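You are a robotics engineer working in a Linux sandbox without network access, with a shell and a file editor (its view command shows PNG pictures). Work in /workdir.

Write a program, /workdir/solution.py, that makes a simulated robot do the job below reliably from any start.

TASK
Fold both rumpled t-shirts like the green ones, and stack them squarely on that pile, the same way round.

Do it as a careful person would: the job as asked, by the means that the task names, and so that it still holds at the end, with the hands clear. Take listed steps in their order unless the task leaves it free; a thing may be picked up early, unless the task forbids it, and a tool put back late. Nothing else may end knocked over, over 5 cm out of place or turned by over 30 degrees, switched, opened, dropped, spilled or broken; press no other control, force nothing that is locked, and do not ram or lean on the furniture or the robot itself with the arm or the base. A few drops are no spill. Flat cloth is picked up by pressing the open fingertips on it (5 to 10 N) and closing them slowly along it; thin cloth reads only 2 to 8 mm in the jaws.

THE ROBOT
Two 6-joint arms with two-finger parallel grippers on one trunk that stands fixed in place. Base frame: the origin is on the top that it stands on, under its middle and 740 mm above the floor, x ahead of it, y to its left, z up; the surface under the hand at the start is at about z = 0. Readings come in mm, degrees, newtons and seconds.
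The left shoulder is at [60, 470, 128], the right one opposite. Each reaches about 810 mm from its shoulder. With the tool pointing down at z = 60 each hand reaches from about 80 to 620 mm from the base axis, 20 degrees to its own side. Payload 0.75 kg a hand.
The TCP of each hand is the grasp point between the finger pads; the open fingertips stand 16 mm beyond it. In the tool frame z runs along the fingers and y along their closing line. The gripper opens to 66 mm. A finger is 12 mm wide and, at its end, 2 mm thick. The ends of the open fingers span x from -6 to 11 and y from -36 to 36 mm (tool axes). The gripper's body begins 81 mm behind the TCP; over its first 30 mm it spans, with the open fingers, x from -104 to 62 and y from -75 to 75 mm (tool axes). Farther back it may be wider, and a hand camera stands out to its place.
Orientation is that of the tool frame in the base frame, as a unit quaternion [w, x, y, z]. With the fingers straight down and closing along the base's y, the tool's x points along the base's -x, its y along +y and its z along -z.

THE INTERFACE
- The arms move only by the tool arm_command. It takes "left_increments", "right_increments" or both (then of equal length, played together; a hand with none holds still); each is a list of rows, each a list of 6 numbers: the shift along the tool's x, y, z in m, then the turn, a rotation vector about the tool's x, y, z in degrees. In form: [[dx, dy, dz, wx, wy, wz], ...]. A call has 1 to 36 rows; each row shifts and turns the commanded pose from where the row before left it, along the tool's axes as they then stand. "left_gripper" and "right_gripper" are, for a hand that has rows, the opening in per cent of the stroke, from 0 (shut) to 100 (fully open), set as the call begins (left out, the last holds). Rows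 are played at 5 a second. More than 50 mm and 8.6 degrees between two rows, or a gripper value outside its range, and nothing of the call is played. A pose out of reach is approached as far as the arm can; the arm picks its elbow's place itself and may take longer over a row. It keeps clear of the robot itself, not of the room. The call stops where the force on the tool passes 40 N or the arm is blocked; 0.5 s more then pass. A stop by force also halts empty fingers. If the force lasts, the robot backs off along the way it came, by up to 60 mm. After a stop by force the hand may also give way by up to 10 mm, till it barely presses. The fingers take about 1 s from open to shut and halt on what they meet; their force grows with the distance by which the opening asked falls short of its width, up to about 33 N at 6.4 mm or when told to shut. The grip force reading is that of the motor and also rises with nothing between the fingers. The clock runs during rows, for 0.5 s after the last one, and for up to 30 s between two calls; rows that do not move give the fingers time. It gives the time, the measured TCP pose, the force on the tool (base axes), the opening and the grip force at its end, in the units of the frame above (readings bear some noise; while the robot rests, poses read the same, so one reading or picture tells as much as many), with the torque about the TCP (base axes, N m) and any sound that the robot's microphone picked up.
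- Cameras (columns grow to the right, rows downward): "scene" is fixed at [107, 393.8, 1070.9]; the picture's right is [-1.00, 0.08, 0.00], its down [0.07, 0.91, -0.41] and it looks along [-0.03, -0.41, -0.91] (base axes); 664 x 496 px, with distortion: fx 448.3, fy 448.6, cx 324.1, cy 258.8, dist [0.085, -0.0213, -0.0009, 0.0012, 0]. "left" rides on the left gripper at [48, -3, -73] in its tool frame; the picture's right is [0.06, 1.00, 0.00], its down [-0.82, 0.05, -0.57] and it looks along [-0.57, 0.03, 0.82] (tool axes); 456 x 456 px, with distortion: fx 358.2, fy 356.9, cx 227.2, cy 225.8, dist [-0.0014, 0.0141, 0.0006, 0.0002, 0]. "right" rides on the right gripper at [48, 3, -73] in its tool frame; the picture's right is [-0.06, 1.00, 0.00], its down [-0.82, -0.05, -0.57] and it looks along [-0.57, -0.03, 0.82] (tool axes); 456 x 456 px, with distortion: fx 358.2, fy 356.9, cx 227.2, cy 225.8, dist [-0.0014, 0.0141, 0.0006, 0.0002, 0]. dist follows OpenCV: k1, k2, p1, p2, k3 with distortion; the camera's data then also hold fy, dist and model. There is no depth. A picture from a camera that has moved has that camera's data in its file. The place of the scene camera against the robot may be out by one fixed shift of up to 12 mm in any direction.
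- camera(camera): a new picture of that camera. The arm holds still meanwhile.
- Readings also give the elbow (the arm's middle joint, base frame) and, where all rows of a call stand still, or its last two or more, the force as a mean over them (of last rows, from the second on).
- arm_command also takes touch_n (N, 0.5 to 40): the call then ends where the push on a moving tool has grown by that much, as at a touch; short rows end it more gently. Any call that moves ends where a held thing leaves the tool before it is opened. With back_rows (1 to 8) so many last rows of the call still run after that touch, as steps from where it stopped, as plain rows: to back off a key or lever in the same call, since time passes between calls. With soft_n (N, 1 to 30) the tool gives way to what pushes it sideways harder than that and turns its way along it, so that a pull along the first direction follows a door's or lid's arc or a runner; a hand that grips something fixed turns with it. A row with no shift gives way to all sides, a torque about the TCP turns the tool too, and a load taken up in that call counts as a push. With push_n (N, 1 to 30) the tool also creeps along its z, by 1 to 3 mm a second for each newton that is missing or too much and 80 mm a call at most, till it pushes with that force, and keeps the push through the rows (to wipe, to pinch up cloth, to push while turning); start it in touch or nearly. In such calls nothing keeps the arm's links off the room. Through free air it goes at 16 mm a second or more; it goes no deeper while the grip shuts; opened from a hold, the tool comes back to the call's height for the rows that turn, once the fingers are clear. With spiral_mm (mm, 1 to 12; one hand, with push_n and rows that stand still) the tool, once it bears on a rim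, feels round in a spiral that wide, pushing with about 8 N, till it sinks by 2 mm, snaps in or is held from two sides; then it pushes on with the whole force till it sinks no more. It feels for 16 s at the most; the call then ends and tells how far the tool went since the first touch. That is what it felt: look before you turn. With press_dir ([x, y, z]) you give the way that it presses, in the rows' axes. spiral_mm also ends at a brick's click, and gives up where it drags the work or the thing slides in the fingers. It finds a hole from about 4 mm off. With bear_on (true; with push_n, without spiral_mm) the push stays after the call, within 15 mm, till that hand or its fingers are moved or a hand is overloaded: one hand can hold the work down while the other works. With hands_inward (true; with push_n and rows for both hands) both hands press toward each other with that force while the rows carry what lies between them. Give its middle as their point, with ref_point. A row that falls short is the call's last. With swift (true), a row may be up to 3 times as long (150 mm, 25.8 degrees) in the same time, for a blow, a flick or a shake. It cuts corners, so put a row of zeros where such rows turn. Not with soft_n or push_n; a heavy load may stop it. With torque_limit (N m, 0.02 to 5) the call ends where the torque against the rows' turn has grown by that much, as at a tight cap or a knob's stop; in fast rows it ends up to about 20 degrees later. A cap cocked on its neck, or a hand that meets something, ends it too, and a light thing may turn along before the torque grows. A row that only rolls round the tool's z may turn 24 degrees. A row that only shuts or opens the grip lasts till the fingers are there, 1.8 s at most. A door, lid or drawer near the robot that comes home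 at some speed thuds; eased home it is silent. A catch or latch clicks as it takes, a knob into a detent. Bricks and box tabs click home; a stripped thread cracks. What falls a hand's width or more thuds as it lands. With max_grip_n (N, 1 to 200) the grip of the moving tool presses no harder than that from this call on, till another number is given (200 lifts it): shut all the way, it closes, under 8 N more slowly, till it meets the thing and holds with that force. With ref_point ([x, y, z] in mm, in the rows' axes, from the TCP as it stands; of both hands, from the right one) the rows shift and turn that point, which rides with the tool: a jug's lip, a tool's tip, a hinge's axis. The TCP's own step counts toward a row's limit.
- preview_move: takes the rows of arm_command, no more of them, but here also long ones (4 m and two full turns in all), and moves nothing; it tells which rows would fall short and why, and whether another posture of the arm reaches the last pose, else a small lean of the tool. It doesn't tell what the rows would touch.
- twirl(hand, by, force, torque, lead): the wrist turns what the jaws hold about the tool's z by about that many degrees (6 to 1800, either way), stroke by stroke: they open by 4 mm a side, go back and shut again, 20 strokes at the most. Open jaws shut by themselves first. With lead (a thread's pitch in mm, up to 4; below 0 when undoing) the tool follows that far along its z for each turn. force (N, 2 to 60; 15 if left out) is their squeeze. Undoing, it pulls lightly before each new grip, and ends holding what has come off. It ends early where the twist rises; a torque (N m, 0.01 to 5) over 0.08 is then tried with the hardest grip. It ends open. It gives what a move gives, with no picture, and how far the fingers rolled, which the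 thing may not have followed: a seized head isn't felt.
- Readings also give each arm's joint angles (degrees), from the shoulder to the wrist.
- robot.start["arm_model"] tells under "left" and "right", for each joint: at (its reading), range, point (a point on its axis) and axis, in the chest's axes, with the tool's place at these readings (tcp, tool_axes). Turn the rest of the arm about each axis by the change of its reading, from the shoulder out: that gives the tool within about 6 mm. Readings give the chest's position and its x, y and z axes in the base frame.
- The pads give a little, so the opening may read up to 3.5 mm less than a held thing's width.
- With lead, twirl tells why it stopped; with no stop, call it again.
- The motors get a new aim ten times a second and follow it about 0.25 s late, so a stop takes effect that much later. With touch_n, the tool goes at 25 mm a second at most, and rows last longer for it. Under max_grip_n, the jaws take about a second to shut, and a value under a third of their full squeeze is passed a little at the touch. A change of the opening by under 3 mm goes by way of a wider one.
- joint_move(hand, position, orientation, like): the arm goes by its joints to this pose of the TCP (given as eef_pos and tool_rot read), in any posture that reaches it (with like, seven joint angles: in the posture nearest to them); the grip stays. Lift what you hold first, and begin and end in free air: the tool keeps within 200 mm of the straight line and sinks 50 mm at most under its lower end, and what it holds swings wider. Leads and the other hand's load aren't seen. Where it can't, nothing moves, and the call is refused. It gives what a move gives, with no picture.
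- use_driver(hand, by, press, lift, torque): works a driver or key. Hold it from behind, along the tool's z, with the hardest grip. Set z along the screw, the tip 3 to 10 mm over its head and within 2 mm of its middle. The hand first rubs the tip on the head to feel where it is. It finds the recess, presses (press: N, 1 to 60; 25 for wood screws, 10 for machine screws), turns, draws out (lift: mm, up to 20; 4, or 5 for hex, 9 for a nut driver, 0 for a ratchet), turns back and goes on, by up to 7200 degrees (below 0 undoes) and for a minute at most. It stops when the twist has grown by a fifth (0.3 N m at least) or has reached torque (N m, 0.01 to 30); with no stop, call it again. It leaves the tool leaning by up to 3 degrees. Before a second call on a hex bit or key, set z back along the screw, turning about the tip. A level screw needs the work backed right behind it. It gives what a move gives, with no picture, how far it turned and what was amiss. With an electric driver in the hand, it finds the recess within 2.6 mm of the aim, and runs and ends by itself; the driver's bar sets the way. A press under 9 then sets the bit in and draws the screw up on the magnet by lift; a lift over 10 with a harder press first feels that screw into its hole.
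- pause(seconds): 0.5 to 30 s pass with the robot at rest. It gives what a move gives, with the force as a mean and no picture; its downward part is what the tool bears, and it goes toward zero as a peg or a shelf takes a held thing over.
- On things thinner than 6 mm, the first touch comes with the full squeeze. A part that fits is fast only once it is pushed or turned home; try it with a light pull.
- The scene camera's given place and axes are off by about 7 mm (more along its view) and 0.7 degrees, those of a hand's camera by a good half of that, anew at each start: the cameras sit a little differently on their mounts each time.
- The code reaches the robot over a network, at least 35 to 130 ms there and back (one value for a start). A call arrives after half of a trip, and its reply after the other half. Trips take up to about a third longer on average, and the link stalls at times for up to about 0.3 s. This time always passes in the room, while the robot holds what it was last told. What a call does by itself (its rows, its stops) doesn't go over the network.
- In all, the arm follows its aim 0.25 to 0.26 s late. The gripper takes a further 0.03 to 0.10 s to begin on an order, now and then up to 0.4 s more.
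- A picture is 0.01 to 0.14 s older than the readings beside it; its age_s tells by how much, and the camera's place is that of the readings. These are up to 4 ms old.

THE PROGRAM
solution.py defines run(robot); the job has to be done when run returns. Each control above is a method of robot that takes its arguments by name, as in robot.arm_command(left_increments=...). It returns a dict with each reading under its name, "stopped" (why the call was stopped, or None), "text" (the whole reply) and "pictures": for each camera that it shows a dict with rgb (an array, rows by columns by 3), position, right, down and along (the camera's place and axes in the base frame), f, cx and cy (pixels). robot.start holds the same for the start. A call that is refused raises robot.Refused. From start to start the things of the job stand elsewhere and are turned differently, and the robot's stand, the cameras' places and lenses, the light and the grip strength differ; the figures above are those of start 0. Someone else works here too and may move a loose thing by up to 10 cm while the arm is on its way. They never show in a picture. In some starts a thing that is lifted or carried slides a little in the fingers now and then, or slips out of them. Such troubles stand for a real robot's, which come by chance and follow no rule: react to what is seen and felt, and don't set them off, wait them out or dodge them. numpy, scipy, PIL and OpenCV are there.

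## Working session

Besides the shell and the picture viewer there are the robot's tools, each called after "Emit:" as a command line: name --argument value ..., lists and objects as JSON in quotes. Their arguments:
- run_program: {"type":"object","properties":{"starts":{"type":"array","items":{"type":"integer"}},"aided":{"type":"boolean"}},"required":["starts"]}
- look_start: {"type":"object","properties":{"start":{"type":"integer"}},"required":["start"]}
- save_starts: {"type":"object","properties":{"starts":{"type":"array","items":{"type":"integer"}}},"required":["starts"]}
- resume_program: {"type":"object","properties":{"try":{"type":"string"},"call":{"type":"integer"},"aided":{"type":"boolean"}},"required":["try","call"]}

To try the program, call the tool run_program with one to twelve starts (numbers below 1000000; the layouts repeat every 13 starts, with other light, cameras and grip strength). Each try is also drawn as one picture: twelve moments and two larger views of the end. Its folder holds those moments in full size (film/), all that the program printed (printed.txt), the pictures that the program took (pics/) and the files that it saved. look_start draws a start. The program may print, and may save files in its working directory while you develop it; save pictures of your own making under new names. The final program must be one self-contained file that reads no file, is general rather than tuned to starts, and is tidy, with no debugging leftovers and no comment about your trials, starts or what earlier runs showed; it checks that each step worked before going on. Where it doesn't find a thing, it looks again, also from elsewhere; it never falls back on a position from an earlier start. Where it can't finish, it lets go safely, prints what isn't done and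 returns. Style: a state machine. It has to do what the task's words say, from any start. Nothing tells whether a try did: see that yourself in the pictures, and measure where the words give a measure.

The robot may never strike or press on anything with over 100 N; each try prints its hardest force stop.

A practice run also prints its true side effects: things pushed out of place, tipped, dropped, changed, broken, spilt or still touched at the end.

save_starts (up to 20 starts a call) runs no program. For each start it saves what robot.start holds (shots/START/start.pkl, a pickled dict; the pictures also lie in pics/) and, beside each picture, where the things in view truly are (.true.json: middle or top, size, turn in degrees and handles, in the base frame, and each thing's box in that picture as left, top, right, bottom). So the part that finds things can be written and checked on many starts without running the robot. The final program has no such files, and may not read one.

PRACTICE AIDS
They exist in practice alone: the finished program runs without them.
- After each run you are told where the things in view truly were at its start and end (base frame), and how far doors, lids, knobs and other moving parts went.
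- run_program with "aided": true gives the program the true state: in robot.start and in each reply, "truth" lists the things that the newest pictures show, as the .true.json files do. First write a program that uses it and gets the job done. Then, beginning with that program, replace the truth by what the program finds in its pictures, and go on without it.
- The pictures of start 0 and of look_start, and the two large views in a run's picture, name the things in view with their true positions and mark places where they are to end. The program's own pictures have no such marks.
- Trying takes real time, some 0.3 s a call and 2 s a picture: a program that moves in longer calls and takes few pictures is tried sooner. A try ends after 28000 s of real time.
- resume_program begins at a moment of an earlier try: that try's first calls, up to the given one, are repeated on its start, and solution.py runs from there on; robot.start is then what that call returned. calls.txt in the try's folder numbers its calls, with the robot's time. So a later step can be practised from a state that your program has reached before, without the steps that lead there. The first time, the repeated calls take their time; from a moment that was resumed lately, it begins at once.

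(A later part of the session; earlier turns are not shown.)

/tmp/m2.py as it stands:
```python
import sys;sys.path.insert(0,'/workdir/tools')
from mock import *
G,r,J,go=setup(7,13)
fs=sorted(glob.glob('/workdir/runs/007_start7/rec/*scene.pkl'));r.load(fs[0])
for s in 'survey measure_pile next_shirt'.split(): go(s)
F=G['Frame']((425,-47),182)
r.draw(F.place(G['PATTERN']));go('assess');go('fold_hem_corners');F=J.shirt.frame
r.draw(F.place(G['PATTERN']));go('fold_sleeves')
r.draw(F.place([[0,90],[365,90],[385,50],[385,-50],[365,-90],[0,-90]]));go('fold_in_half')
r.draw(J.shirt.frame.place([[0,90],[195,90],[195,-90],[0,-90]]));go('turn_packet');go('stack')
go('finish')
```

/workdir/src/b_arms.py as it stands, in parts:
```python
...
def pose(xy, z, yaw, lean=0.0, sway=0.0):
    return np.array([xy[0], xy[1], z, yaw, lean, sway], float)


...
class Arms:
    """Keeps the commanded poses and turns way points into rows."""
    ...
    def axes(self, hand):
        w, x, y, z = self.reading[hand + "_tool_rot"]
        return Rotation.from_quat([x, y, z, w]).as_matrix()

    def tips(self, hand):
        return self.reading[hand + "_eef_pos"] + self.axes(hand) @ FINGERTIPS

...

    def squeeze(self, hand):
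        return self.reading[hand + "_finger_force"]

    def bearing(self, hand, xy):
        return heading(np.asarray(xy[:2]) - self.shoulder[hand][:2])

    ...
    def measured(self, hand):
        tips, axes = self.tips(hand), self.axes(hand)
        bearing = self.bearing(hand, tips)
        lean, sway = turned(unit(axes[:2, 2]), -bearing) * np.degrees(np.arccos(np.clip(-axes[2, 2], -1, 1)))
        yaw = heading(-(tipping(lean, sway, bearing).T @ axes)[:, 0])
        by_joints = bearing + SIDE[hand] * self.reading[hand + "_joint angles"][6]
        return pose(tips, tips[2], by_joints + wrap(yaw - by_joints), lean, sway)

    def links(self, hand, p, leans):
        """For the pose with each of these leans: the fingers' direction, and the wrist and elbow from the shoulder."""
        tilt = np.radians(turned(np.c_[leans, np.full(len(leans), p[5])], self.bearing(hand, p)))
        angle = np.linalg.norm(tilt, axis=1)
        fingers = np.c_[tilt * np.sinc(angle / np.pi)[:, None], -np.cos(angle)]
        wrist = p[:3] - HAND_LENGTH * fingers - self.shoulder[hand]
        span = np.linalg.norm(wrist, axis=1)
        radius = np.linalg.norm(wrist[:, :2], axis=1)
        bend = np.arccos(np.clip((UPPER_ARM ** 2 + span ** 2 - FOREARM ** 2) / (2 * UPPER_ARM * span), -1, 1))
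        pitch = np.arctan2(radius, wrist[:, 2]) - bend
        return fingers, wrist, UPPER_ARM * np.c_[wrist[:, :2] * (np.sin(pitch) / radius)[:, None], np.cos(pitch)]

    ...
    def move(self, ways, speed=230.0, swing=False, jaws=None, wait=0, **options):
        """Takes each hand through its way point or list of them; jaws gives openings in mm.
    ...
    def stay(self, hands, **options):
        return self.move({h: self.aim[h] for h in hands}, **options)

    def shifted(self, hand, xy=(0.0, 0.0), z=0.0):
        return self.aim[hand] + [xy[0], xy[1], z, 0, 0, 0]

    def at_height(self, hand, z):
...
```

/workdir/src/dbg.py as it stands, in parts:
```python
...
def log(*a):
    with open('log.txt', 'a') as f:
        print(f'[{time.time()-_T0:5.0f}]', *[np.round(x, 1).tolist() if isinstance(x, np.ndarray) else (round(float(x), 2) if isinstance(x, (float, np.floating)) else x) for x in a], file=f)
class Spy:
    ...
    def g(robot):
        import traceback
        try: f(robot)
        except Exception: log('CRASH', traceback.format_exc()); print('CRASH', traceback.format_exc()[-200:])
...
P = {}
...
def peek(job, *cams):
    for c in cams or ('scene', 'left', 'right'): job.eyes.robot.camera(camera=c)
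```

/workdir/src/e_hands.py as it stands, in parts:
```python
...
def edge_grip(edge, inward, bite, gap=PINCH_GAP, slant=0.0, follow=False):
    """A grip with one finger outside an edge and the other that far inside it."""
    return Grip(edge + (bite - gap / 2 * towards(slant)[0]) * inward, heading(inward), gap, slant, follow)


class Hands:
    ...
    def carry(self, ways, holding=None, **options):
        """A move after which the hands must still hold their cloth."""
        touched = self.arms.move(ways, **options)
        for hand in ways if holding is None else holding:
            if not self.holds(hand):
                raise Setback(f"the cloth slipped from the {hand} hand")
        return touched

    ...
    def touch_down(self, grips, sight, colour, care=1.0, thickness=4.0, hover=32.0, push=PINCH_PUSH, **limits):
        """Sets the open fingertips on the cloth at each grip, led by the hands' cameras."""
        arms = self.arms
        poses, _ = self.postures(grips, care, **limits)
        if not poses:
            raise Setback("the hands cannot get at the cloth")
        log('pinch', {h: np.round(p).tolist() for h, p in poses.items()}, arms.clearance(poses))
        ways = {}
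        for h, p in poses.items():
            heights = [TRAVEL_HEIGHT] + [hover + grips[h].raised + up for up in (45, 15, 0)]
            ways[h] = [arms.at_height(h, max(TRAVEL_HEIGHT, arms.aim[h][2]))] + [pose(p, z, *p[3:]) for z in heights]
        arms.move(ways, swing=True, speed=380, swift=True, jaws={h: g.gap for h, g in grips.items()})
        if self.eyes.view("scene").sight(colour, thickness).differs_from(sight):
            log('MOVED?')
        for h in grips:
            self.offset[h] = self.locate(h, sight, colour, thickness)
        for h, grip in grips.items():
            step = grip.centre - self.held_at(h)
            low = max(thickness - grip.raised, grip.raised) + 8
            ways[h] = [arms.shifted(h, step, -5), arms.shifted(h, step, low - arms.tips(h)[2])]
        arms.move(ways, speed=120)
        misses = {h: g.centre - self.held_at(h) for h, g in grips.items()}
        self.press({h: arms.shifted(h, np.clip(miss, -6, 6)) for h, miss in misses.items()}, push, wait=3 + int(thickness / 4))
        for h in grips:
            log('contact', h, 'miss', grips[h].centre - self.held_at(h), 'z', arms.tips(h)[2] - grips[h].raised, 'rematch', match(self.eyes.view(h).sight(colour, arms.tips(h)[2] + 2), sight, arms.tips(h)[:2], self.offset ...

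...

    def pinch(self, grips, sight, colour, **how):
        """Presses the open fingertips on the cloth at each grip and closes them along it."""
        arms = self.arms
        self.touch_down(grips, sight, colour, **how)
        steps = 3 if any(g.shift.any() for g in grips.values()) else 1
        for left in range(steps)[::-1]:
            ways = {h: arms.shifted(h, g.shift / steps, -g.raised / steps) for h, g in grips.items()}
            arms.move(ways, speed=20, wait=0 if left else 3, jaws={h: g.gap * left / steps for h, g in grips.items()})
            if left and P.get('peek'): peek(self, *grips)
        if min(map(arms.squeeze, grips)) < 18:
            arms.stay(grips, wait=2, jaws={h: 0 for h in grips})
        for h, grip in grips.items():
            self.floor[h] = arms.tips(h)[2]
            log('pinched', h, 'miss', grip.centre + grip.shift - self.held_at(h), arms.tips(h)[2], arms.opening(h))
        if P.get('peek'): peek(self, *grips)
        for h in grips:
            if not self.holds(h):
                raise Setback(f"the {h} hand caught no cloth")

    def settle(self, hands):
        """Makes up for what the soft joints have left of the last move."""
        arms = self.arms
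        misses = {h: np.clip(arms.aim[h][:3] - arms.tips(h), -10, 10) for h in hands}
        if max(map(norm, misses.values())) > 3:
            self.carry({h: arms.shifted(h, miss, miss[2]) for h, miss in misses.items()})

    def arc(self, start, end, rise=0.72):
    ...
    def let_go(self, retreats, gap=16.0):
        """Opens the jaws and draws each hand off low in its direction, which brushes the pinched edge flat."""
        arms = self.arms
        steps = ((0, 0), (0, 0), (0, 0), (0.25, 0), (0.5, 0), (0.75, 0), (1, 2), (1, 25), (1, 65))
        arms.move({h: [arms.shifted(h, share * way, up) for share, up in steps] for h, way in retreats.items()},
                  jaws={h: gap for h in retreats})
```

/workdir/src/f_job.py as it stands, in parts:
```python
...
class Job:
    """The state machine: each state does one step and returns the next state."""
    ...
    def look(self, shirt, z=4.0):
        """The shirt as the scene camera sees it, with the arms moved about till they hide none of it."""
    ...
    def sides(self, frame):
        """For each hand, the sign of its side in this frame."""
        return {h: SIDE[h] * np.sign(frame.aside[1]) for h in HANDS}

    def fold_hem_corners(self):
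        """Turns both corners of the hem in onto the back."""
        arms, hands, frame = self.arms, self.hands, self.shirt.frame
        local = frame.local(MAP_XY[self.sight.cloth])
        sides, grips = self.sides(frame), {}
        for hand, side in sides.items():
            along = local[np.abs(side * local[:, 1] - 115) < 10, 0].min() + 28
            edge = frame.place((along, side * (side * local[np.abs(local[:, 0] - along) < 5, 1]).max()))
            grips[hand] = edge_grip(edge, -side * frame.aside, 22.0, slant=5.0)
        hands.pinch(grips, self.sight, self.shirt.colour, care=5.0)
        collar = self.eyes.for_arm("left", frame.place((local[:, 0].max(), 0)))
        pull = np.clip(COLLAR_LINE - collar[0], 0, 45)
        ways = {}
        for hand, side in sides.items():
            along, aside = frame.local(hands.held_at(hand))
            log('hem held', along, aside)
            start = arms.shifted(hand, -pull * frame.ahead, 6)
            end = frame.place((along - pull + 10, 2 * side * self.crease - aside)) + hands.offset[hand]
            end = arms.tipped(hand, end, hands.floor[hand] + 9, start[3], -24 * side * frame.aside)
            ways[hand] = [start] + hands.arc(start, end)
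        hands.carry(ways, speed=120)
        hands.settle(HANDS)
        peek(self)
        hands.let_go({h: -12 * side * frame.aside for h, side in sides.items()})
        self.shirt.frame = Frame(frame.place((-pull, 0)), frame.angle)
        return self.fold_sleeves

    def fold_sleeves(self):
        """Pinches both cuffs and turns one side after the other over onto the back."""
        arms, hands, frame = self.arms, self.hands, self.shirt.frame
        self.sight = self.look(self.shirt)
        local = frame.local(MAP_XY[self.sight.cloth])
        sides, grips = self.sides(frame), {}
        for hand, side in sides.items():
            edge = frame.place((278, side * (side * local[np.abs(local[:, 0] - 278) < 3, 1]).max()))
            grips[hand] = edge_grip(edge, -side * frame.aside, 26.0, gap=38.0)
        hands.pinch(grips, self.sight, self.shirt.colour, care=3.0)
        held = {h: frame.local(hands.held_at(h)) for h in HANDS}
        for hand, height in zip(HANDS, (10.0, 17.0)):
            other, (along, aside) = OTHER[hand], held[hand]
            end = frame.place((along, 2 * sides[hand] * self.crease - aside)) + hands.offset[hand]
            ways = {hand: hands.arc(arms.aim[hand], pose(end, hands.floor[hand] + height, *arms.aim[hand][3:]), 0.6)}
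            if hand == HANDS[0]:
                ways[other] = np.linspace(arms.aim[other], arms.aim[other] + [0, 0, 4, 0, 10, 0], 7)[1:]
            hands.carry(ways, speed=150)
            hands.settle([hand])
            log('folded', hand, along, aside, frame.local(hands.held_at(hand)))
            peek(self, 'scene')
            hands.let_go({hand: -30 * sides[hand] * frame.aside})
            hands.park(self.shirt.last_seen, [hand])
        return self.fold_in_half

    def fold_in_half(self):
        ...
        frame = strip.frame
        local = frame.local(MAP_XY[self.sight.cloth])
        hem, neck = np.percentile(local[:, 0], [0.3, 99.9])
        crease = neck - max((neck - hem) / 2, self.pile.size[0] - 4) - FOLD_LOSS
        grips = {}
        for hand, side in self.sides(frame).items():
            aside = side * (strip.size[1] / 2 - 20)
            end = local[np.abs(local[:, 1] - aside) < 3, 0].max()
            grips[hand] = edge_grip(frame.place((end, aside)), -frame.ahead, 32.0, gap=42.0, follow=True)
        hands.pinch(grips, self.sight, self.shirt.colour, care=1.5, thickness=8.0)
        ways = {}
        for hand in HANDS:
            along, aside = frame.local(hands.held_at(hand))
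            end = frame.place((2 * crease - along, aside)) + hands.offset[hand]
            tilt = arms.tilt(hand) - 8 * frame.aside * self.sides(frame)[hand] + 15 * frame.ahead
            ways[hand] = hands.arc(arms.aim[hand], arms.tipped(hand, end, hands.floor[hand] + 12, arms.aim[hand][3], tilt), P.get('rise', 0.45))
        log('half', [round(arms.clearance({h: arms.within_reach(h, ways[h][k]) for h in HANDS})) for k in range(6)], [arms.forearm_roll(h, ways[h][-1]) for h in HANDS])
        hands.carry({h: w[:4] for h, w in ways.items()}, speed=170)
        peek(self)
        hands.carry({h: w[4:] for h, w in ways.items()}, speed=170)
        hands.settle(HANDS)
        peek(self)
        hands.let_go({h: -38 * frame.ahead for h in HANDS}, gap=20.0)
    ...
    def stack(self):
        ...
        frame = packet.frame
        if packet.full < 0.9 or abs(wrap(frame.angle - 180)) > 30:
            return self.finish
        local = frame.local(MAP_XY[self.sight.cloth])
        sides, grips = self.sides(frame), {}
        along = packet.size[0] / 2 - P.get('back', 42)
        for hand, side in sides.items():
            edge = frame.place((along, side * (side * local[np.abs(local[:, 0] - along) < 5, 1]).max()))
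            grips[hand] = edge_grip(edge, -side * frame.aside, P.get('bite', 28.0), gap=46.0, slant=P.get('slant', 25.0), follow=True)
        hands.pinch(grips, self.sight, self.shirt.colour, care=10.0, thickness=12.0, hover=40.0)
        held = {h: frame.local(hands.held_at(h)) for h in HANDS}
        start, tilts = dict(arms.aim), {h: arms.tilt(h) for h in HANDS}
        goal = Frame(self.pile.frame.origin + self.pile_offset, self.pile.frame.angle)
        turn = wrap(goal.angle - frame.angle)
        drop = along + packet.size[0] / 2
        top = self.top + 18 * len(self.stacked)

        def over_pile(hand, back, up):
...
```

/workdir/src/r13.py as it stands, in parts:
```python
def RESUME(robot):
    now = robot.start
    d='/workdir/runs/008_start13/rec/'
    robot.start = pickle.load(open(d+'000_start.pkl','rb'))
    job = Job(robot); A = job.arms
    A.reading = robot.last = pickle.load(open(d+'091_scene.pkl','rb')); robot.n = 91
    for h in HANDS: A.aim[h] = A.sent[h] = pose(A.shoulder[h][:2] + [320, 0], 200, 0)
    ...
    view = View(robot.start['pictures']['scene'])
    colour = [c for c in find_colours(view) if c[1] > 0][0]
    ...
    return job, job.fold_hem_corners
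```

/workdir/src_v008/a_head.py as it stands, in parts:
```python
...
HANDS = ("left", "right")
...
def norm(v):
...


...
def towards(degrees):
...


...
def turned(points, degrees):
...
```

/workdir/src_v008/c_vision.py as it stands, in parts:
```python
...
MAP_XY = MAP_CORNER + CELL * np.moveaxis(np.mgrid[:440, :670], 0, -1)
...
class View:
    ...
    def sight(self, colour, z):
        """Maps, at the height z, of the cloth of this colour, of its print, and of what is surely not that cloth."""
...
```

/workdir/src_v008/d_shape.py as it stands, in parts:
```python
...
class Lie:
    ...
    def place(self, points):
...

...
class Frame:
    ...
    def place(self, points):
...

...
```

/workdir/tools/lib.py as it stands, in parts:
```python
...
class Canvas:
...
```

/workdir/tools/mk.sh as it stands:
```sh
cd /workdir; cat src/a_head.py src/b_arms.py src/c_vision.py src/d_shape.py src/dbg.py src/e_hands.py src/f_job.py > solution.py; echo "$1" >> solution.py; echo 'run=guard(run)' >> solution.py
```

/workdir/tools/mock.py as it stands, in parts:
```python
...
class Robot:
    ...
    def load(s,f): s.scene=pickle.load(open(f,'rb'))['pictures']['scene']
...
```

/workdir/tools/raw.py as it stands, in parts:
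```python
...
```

View /workdir/pics/m1.png

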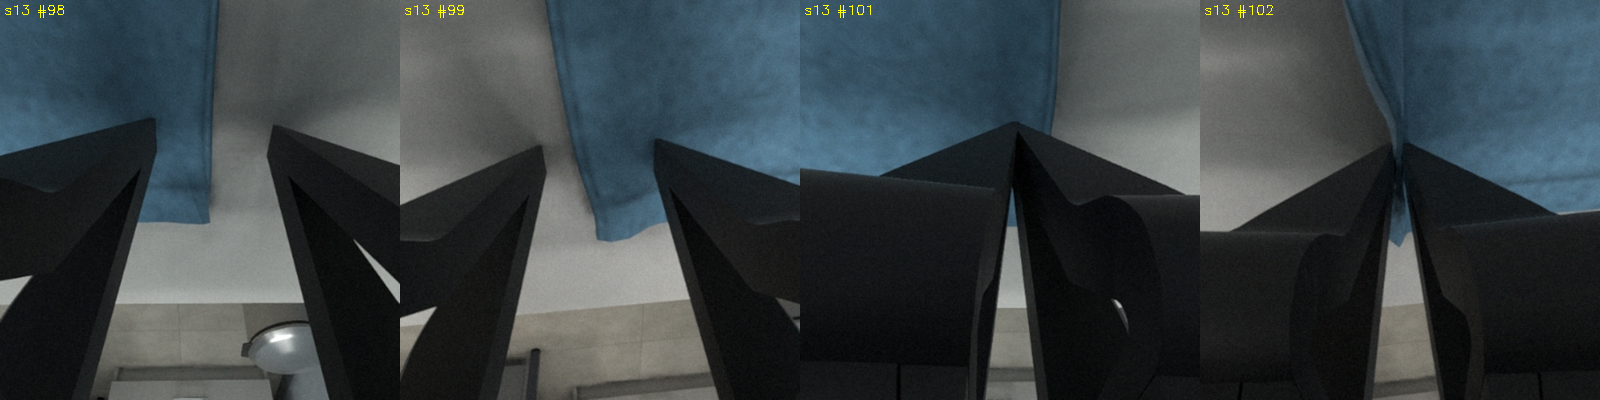

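```bash
cd /workdir && cat > src/x1.py <<'E'
def trials(self):
    arms, hands, frame = self.arms, self.hands, self.shirt.frame
    for along, bite, gap, slant, follow in ((30,24,36,12,True),(100,24,40,28,True),(170,24,46,48,True),(60,24,34,5,True)):
        log('TRIAL', along, bite, gap, slant, follow)
        self.sight = self.look(self.shirt)
        local = frame.local(MAP_XY[self.sight.cloth]); sides, grips = self.sides(frame), {}
        for hand, side in sides.items():
            edge = frame.place((along, side * (side * local[np.abs(local[:, 0] - along) < 5, 1]).max()))
            grips[hand] = edge_grip(edge, -side * frame.aside, bite, gap, slant, follow)
        try: hands.pinch(grips, self.sight, self.shirt.colour, care=5.0)
        except Setback as e: log('fail', e)
        log('tilts', {h: np.round(turned(arms.measured(h)[4:], arms.bearing(h, arms.aim[h]))).tolist() for h in HANDS})
        arms.move({h: arms.shifted(h, z=35) for h in HANDS}); peek(self, 'left', 'right')
        arms.move({h: arms.shifted(h, z=-28) for h in HANDS})
        hands.let_go({h: 35 * s * frame.aside for h, s in sides.items()})
    return self.finish
Job.trials = trials
_R = RESUME
def RESUME(robot):
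    job, _ = _R(robot); return job, job.trials
E
sh tools/mk.sh "$(cat src/r13.py src/x1.py)
LIMIT=1;MAXCLOCK=400;P=dict(peek=1,stop=('assess',))"; python3 - <<'E'
exec(open('/workdir/tools/lib.py').read())
class Rb: pass
d='/workdir/runs/009_start13';r=Rb();r.start=pickle.load(open('/workdir/runs/008_start13/rec/000_start.pkl','rb'));A=Arms(r)
for n in ('094_left','098_left','101_left'):
    A.reading=pickle.load(open(f'{d}/rec/{n}.pkl','rb'))
    print({h:(A.axes(h)[:,2]*57.3).round(1).tolist() for h in HANDS})
E
```

```text
{'left': [-1.0, -1.5, -57.3], 'right': [-0.4, 4.0, -57.2]}
{'left': [-1.0, -1.5, -57.3], 'right': [-0.3, 4.1, -57.2]}
{'left': [-1.2, -2.1, -57.2], 'right': [0.1, 4.9, -57.1]}
```

Emit:
resume_program --try "008_start13" --call 91 --aided true

```text
start 13: the program ran to its end; ended at 183 s after 42 calls; force stops 1, the hardest at 40 N; side effects: none; picture: runs/010_start13/film.png
truly, at the start (base frame, mm): yellow t-shirt middle [265.0, -373.0, 22.0], its own corners (two of the hem, then the upper outer ends) [[300.0, -359.0, 6.0], [317.0, -372.0, 2.0], [253.0, -318.0, 3.0], [328.0, -432.0, 1.0]], the middle of its top edge [220.0, -383.0, 4.0], 25% lying open; blue t-shirt middle [33.0, 242.0, 22.0], its own corners (two of the hem, then the upper outer ends) [[116.0, 265.0, 2.0], [22.0, 325.0, 1.0], [-33.0, 300.0, 1.0], [145.0, 197.0, 1.0]], the middle of its top edge [-28.0, 232.0, 2.0], 25% lying open; folded green t-shirt middle [350.0, 294.0, 30.0], turned 91.0 degrees; folded green t-shirt middle [344.0, 288.0, 10.0], turned 89.0 degrees; grey plug middle [433.0, -706.0, 6.0], turned 0.0 degrees; red plug middle [292.0, -699.0, 7.0], turned 0.0 degrees; blue plug middle [386.0, -731.0, 7.0], turned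 0.0 degrees; black plug middle [339.0, -741.0, 6.0], turned 0.0 degrees
truly, at the end (base frame, mm): yellow t-shirt middle [335.0, -473.0, 20.0], its own corners (two of the hem, then the upper outer ends) [[361.0, -454.0, 6.0], [376.0, -466.0, 2.0], [329.0, -401.0, 2.0], [389.0, -524.0, 1.0]], the middle of its top edge [279.0, -472.0, 4.0], 25% lying open; blue t-shirt middle [235.0, -55.0, 3.0], its own corners (two of the hem, then the upper outer ends) [[433.0, 80.0, 2.0], [428.0, -191.0, 10.0], [140.0, -275.0, 5.0], [137.0, 166.0, 5.0]], the middle of its top edge [60.0, -56.0, 2.0], 96% lying open; folded green t-shirt middle [350.0, 294.0, 30.0], turned 91.0 degrees; folded green t-shirt middle [344.0, 288.0, 10.0], turned 89.0 degrees; grey plug middle [433.0, -706.0, 6.0], turned 0.0 degrees; red plug middle [292.0, -699.0, 7.0], turned 0.0 degrees; blue plug middle [386.0, -731.0, 7.0], turned 0.0 degrees; black plug middle [339.0, -741.0, 6.0], turned 0.0 degrees
```

```bash
cd /workdir; grep -v -e ' t=' -e 'match [lr]' -e 'pic scene' runs/010_start13/log.txt | cut -c1-160 | awk '/pic/{printf "%s%s ",$3,$4;next}{print}'
```

```text
[    1] STATE trials
[    1] TRIAL 30 24 36 12 True
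[    3] look 118144.0 0.0
[    3] pinch {'left': [389.0, 91.0, 22.0, 2.0, 9.0, -8.0], 'right': [403.0, -185.0, 22.0, 2.0, 7.0, 9.0]} 150.82
#95pic #96pic #99pic [   21] contact left miss [-0.2, 0.2] z 2.59 rematch [2.0, -4.0]
#100pic [   23] contact right miss [1.5, -0.7] z -0.83 rematch [2.0, 0.0]
#102pic #103pic #105pic #106pic [   58] pinched left miss [-3.0, 3.0] 6.64 2.2
[   58] pinched right miss [-3.6, 0.3] -0.27 3.8
#109pic #110pic [   62] tilts {'left': [-1.0, -9.0], 'right': [-1.0, 12.0]}
#112pic #113pic [   98] TRIAL 100 24 40 28 True
[  103] look 115888.0 0.0
[  103] pinch {'left': [320.0, 78.0, 22.0, 2.0, 24.0, -15.0], 'right': [333.0, -191.0, 22.0, 2.0, 19.0, 20.0]} 213.52
#120pic #121pic #124pic [  114] contact left miss [0.3, -3.4] z 5.58 rematch [0.0, 4.0]
#125pic [  115] contact right miss [0.5, -4.0] z -0.99 rematch [2.0, -2.0]
#127pic #128pic [  129]       text: stops so far: 1, the hardest at 40 N
[  129] SETBACK Blocked('stopped in row 2 (right hand): the force on the tool passed its limit at 40 N (the readings are from after the stop); the commanded pos
[  138]       text: stops so far: 1, the hardest at 40 N
[  138] STATE finish
[  141]       text: stops so far: 1, the hardest at 40 N
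```

```bash
cd /workdir && grep ' t=' runs/010_start13/log.txt | cut -c9-130 | sed -n '5,16p;23,34p'; python3 tools/raw.py 5 320 010_13:99,102,105,109,112,100,103,106,110,113,124,127,125,128,117
```

```text
   #98 t=155.2 l n=5 p=[397.4, 90.7, 22.1] F=[-5.8, 5.2, 3.7] o=36.1 ff=0.7 push_n=6 
   #98 t=155.2 r n=5 p=[402.3, -188.9, 18.6] F=[-4.9, -5.6, 13.5] o=36.7 ff=0.8 push_n=6 
   #101 t=156.7 l n=2 p=[399.4, 86.2, 21.6] F=[-4.9, 8.0, 6.7] o=24.5 ff=1.0 left_gripper=36 right_gripper=36 
   #101 t=156.7 r n=2 p=[403.9, -190.6, 17.1] F=[-9.7, -10.3, 17.6] o=24.5 ff=3.0 left_gripper=36 right_gripper=36 
   #104 t=158.5 l n=2 p=[400.3, 78.5, 21.8] F=[-0.4, 2.2, 6.2] o=12.1 ff=0.1 left_gripper=18 right_gripper=18 
   #104 t=158.5 r n=2 p=[406.3, -187.8, 15.9] F=[-9.5, -12.1, 17.2] o=12.7 ff=3.5 left_gripper=18 right_gripper=18 
   #107 t=160.4 l n=5 p=[400.7, 70.6, 22.4] F=[-2.8, 3.8, 7.9] o=2.2 ff=32.9 left_gripper=0 right_gripper=0 
   #107 t=160.4 r n=5 p=[406.7, -172.6, 15.3] F=[-2.7, -5.6, 11.3] o=3.8 ff=4.6 left_gripper=0 right_gripper=0 
   #108 t=161.6 l n=3 p=[400.7, 70.5, 22.4] F=[-3.0, 4.2, 8.0] o=2.2 ff=32.5 left_gripper=0 right_gripper=0 
   #108 t=161.6 r n=3 p=[406.7, -172.4, 15.4] F=[-3.0, -4.0, 10.9] o=3.8 ff=3.9 left_gripper=0 right_gripper=0 
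   #111 t=163.2 l n=1 p=[398.3, 72.1, 36.5] F=[0.6, -1.4, -2.4] o=2.2 ff=33.3  
   #111 t=163.2 r n=1 p=[398.4, -172.0, 30.3] F=[1.2, 0.5, -2.5] o=1.9 ff=32.9  
   #118 t=172.3 l n=10 p=[312.0, 104.0, 59.5] F=[0.9, 0.1, 1.4] o=40.2 ff=0.1 swift=True left_gripper=61 right_gripper=61 
   #118 t=172.3 r n=10 p=[335.9, -203.5, 52.1] F=[-0.6, -0.4, 1.6] o=39.8 ff=0.1 swift=True left_gripper=61 right_gripper=
   #122 t=174.3 l n=2 p=[319.4, 89.0, 29.7] F=[-0.9, 2.6, 4.6] o=40.3 ff=0.8  
   #122 t=174.3 r n=2 p=[335.1, -200.4, 32.0] F=[0.5, 0.3, 1.3] o=39.8 ff=0.1  
   #123 t=175.9 l n=5 p=[319.9, 87.9, 29.5] F=[-3.0, 4.8, 2.0] o=40.2 ff=0.7 push_n=6 
   #123 t=175.9 r n=5 p=[334.5, -196.3, 22.6] F=[-2.0, -5.7, 9.3] o=40.0 ff=0.2 push_n=6 
   #126 t=177.5 l n=2 p=[320.3, 84.1, 26.9] F=[-5.2, 6.7, 7.3] o=26.4 ff=1.0 left_gripper=40 right_gripper=40 
   #126 t=177.5 r n=2 p=[333.9, -195.4, 19.1] F=[-7.5, -11.9, 16.7] o=27.2 ff=0.6 left_gripper=40 right_gripper=40 
   #129 t=178.7 l n=2 p=[320.8, 81.7, 24.9] F=[2.6, -2.6, -0.2] o=13.4 ff=0.1 left_gripper=20 right_gripper=20 STOP stoppe
   #129 t=178.7 r n=2 p=[334.0, -192.7, 17.8] F=[1.8, 3.5, 2.8] o=19.7 ff=0.2 left_gripper=20 right_gripper=20 STOP stoppe
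   #131 t=180.3 l n=1 p=[318.9, 73.0, 34.7] F=[1.4, -5.9, 5.7] o=64.6 ff=0.0 left_gripper=100 right_gripper=100 
   #131 t=180.3 r n=1 p=[332.3, -181.5, 28.7] F=[1.0, 7.0, 10.1] o=64.1 ff=0.1 left_gripper=100 right_gripper=100 
```

View /workdir/pics/m1.png

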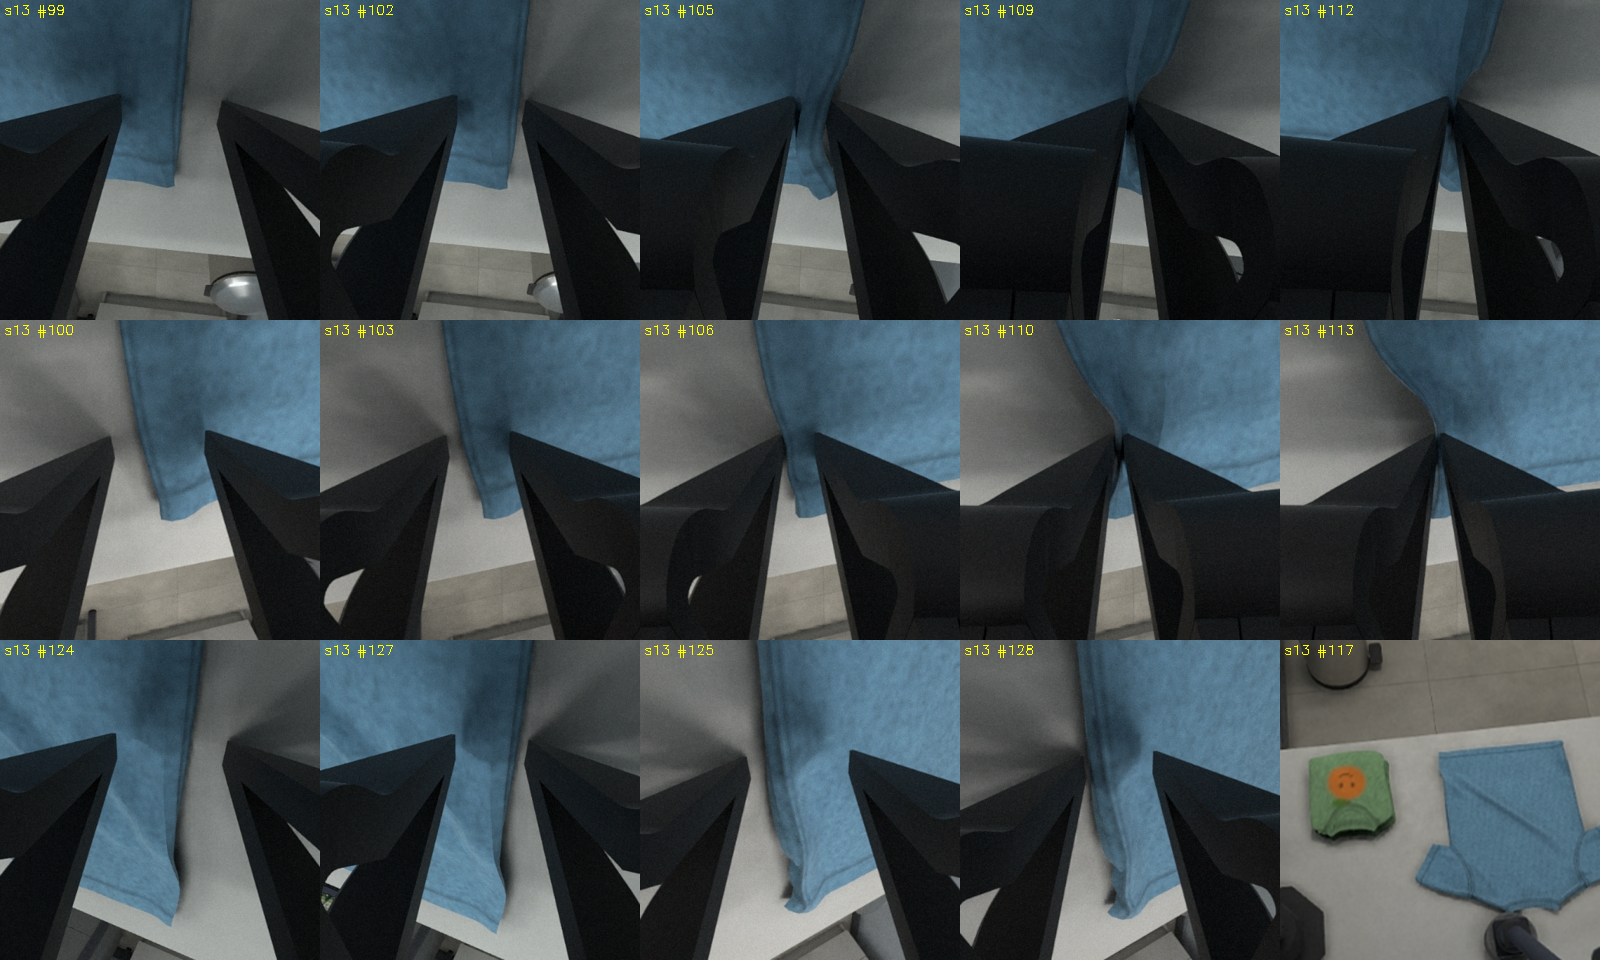

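```bash
cd /workdir && python3 - <<'E'
p='src/e_hands.py';s=open(p).read()
s=s.replace('''            ways[h] = [arms.shifted(h, step, -5), arms.shifted(h, step, low - arms.tips(h)[2])]
''','''            ways[h] = [arms.shifted(h, step, down) + np.r_[0, 0, 0, arms.lag(h)[3:]] for down in (-5, low - arms.tips(h)[2])]
''')
s=s.replace('''        steps = 3 if any(g.shift.any() for g in grips.values()) else 1
''','''        steps = 3 if P.get('peek') and any(g.shift.any() for g in grips.values()) else 1
''')
s=s.replace("g.shift / steps, -g.raised / steps)","g.shift / steps, -1.5 / steps)")
s=s.replace('''        if min(map(arms.squeeze, grips)) < 18:
            arms.stay(grips, wait=2, jaws={h: 0 for h in grips})
''','')
s=s.replace('''        misses = {h: np.clip(arms.aim[h][:3] - arms.tips(h), -10, 10) for h in hands}
        if max(map(norm, misses.values())) > 3:
            self.carry({h: arms.shifted(h, miss, miss[2]) for h, miss in misses.items()})
''','''        if max(norm(arms.lag(h)[:3]) for h in hands) > 3:
            log('settle', {h: arms.lag(h).round().tolist() for h in hands})
            wanted = {h: arms.aim[h][:3] for h in hands}
            self.carry({h: arms.aim[h] + arms.lag(h) for h in hands})
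            log('settled', {h: (wanted[h] - arms.tips(h)).round().tolist() for h in hands})
''')
s=s.replace("'z', arms.tips(h)[2] - grips[h].raised,","'z', arms.tips(h)[2] - grips[h].raised, 'slant', np.degrees(arms.axes(h)[:2, 2] @ towards(grips[h].closing)),")
open(p,'w').write(s)
p='src/b_arms.py';s=open(p).read()
s=s.replace('''    def squeeze(self, hand):
        return self.reading[hand + "_finger_force"]

''','')
s=s.replace('''    def links(self''','''    def lag(self, hand):
        """How far the soft joints have left the hand short of its commanded pose."""
        most = np.array([15.0, 15.0, 10.0, 5.0, 5.0, 5.0])
        return np.clip(self.sent[hand] - self.measured(hand), -most, most)

    def links(self''')
open(p,'w').write(s)
p='src/f_job.py';s=open(p).read()
s=s.replace("22.0, slant=5.0)","32.0, slant=3.0)").replace("26.0, gap=38.0)","35.0, gap=38.0, slant=2.0)")
s=s.replace("32.0, gap=42.0, follow=True)","32.0, gap=42.0, slant=9.0, follow=True)").replace("care=1.5, thickness=8.0)","care=1.5, thickness=8.0, push=4.0)")
s=s.replace("P.get('bite', 28.0), gap=46.0, slant=P.get('slant', 25.0)","P.get('bite', 33.0), gap=44.0, slant=P.get('slant', 13.0)").replace("thickness=12.0, hover=40.0)","thickness=12.0, hover=40.0, push=P.get('push', 4.0))")
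s=s.replace("* self.sides(frame)[hand] + 15 * frame.ahead","* self.sides(frame)[hand] + 22 * frame.ahead")
open(p,'w').write(s)
E
sh tools/mk.sh "$(cat src/r13.py)
LIMIT=1;MAXCLOCK=400;P=dict(peek=1,stop=('assess',))"; python3 /tmp/m2.py; grep -e half -e 'pinch ' /tmp/mock_start13/log.txt
```

```text
survey -> measure_pile sim 1 cpu 0.4
measure_pile -> next_shirt sim 8 cpu 0.5
next_shirt -> make_room sim 0 cpu 0.0
assess -> fold_sleeves sim 1 cpu 0.3
fold_hem_corners -> fold_sleeves sim 11 cpu 1.2
fold_sleeves -> fold_in_half sim 24 cpu 1.3
fold_in_half -> turn_packet sim 16 cpu 1.5
turn_packet -> stack sim 16 cpu 0.7
   WARN clear -3 strain 0 twist 63 roll 13 {'left': [313.0, 8.0, 0.0, 2.0, 11.0, -6.0], 'right': [314.0, -110.0, -0.0, 2.0, 10.0, 8.0]}
   WARN clear -3 strain 0 twist 62 roll 12 {'left': [413.0, 11.0, 211.0, 2.0, 20.0, -6.0], 'right': [414.0, -107.0, 211.0, 2.0, 10.0, 8.0]}
   WARN clear 0 strain 0 twist 60 roll 13 {'left': [429.0, 328.0, 212.0, 1.0, 5.0, -12.0], 'right': [432.0, 217.0, 212.0, 1.0, 81.0, 0.0]}
stack -> check_stack sim 27 cpu 1.8
finish -> None sim 1 cpu 0.1
[    1] pinch {'left': [394.0, 81.0, 22.0, 2.0, 2.0, -2.0], 'right': [404.0, -177.0, 22.0, 2.0, 2.0, 2.0]} 96.08
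[    3] pinch {'left': [184.0, 147.0, 22.0, 2.0, 2.0, -1.0], 'right': [198.0, -257.0, 22.0, 2.0, 2.0, 1.0]} 151.53
[    4] pinch {'left': [103.0, 14.0, 22.0, -88.0, 30.0, 7.0], 'right': [106.0, -130.0, 22.0, 92.0, 21.0, -5.0]} 23.65
[    5] half [15, 11, 11, 24, 42, 55] [45.034585942735994, 33.44531253927477]
[    5] pinch {'right': [373.0, -52.0, 22.0, -28.0, 0.0, 0.0]} 265.8
[    6] pinch {'left': [314.0, 30.0, 22.0, 2.0, 11.0, -6.0], 'right': [319.0, -134.0, 22.0, 2.0, 10.0, 8.0]} 43.63
```

```bash
cd /workdir && python3 - <<'E'
p='src/e_hands.py';s=open(p).read()
s=s.replace("def pinch(self, grips, sight, colour, **how):","def pinch(self, grips, sight, colour, rock=0.0, **how):")
s=s.replace("g.shift / steps, -1.5 / steps)","g.shift / steps, -1.5 / steps, rock / steps * towards(g.closing))")
open(p,'w').write(s)
p='src/b_arms.py';s=open(p).read()
s=s.replace('''    def shifted(self, hand, xy=(0.0, 0.0), z=0.0):
        return self.aim[hand] + [xy[0], xy[1], z, 0, 0, 0]
''','''    def shifted(self, hand, xy=(0.0, 0.0), z=0.0, tilt=(0.0, 0.0)):
        return self.aim[hand] + np.r_[xy[:2], z, 0.0, turned(tilt, -self.bearing(hand, self.aim[hand]))]
''')
open(p,'w').write(s)
p='src/f_job.py';s=open(p).read()
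s=s.replace("care=10.0, thickness=12.0","rock=12.0, care=10.0, thickness=12.0")
open(p,'w').write(s)
E
sh tools/mk.sh "$(cat src/r13.py)
LIMIT=1;MAXCLOCK=400;P=dict(peek=1,stop=('assess',))"; python3 /tmp/m2.py
cat > tools/lg.sh <<'E'
# compact log: lg.sh RUNDIR [from-pattern]
sed -n "/${2:-STATE}/,\$p" /workdir/runs/$1/log.txt | grep -v -e ' t=' -e '] match [lr]' -e 'stops so far' -e '] look' | cut -c9-190 | awk '/ pic /{printf "%s%s ",$1,substr($3,1,1);next}{print}'
E
```

```text
survey -> measure_pile sim 1 cpu 0.4
measure_pile -> next_shirt sim 8 cpu 0.5
next_shirt -> make_room sim 0 cpu 0.0
assess -> fold_sleeves sim 1 cpu 0.4
fold_hem_corners -> fold_sleeves sim 11 cpu 0.9
fold_sleeves -> fold_in_half sim 24 cpu 1.1
fold_in_half -> turn_packet sim 16 cpu 1.5
turn_packet -> stack sim 16 cpu 0.9
   WARN clear 40 strain 0 twist 60 roll 25 {'left': [429.0, 328.0, 212.0, 1.0, 9.0, -23.0], 'right': [432.0, 217.0, 212.0, 1.0, 81.0, 0.0]}
stack -> check_stack sim 27 cpu 1.7
finish -> None sim 1 cpu 0.1
```

Emit:
resume_program --try "008_start13" --call 91 --aided true

```text
start 13: the program ran to its end; ended at 218 s after 63 calls; force stops 0; side effects: none; picture: runs/011_start13/film.png
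truly, at the start (base frame, mm): yellow t-shirt middle [265.0, -373.0, 22.0], its own corners (two of the hem, then the upper outer ends) [[300.0, -359.0, 6.0], [317.0, -372.0, 2.0], [253.0, -318.0, 3.0], [328.0, -432.0, 1.0]], the middle of its top edge [220.0, -383.0, 4.0], 25% lying open; blue t-shirt middle [33.0, 242.0, 22.0], its own corners (two of the hem, then the upper outer ends) [[116.0, 265.0, 2.0], [22.0, 325.0, 1.0], [-33.0, 300.0, 1.0], [145.0, 197.0, 1.0]], the middle of its top edge [-28.0, 232.0, 2.0], 25% lying open; folded green t-shirt middle [350.0, 294.0, 30.0], turned 91.0 degrees; folded green t-shirt middle [344.0, 288.0, 10.0], turned 89.0 degrees; grey plug middle [433.0, -706.0, 6.0], turned 0.0 degrees; red plug middle [292.0, -699.0, 7.0], turned 0.0 degrees; blue plug middle [386.0, -731.0, 7.0], turned 0.0 degrees; black plug middle [339.0, -741.0, 6.0], turned 0.0 degrees
truly, at the end (base frame, mm): yellow t-shirt middle [335.0, -473.0, 20.0], its own corners (two of the hem, then the upper outer ends) [[361.0, -454.0, 6.0], [376.0, -466.0, 2.0], [329.0, -401.0, 2.0], [389.0, -524.0, 1.0]], the middle of its top edge [279.0, -472.0, 4.0], 25% lying open; blue t-shirt middle [284.0, -49.0, 10.0], its own corners (two of the hem, then the upper outer ends) [[459.0, 82.0, 2.0], [466.0, -144.0, 15.0], [216.0, 0.0, 23.0], [221.0, -66.0, 13.0]], the middle of its top edge [146.0, -92.0, 2.0], 50% lying open; folded green t-shirt middle [350.0, 294.0, 30.0], turned 91.0 degrees; folded green t-shirt middle [344.0, 288.0, 10.0], turned 89.0 degrees; grey plug middle [433.0, -706.0, 6.0], turned 0.0 degrees; red plug middle [292.0, -699.0, 7.0], turned 0.0 degrees; blue plug middle [386.0, -731.0, 7.0], turned 0.0 degrees; black plug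 middle [339.0, -741.0, 6.0], turned 0.0 degrees
```

```bash
cd /workdir; sh tools/lg.sh 011_start13
```

```text
STATE fold_hem_corners
pinch {'left': [394.0, 84.0, 22.0, 2.0, 2.0, -2.0], 'right': [407.0, -174.0, 22.0, 2.0, 2.0, 2.0]} 96.53
#93s #94l #95r #98l contact left miss [-0.6, 0.3] z 4.73 slant 2.75 rematch [2.0, -4.0]
#99r contact right miss [0.5, 0.6] z -0.67 slant 3.43 rematch [2.0, 2.0]
pinched left miss [-0.3, 3.3] 5.63 2.5
pinched right miss [-0.3, -5.6] 0.72 2.4
#101l #102r hem held 25.04 -128.55
hem held 25.31 122.67
settle {'left': [7.0, -15.0, 6.0, -0.0, 4.0, -1.0], 'right': [-0.0, 5.0, 5.0, -1.0, 1.0, 1.0]}
settled {'left': [5.0, -11.0, 5.0], 'right': [1.0, 2.0, 4.0]}
#105s #106l #107r STATE fold_sleeves
#110s pinch {'left': [174.0, 152.0, 22.0, 2.0, 2.0, -1.0], 'right': [194.0, -254.0, 22.0, 2.0, 2.0, 1.0]} 148.82
#112s #113l #114r #117l contact left miss [-1.0, -0.1] z 4.94 slant 2.41 rematch [2.0, 0.0]
#118r contact right miss [0.2, 0.0] z 1.03 slant 1.94 rematch [-2.0, -2.0]
pinched left miss [-0.6, 2.6] 5.62 2.8
pinched right miss [0.6, -1.5] 0.8 3.2
#120l #121r settle {'left': [5.0, -15.0, 6.0, 0.0, 3.0, 0.0]}
settled {'left': [2.0, -9.0, 5.0]}
folded left 277.46 -205.92 [279.4, 16.8]
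#124s settle {'right': [-1.0, 13.0, 5.0, -0.0, 2.0, 0.0]}
settled {'right': [0.0, -0.0, 2.0]}
folded right 278.53 200.27 [278.9, -20.3]
#129s STATE fold_in_half
#132s strip [283.8, -31.2] -178.74 [351.3, 176.8] 24.97 0.9
pinch {'left': [241.0, 18.0, 22.0, -89.0, 3.0, 8.0], 'right': [104.0, -120.0, 22.0, 91.0, 1.0, -9.0]} 34.21
#134s #135l #136r #139l contact left miss [-0.7, -0.6] z 4.85 slant 9.06 rematch [2.0, 0.0]
#140r contact right miss [-0.7, -0.1] z -1.39 slant 8.97 rematch [-2.0, 0.0]
#142l #143r #145l #146r pinched left miss [2.9, 2.1] 6.34 1.0
pinched right miss [0.6, 1.6] 0.32 4.9
#148l #149r half [18, -1, -23, -4, 37, 67] [17.068594294589207, 14.27314185011335]
      text: right hand out of reach, approached as far as the arm can: row 6 (row 6: the arm would meet the other arm; short by 21.0 mm and 1.0 degrees)
SETBACK Blocked('a pose was out of reach')
#151s STATE finish
#154s 
```

```bash
cd /workdir && C=280,-40,20 R=260 python3 tools/raw.py 4 400 011_13:105,106,107,110,124,129,132,135
```

```text
(no output)
```

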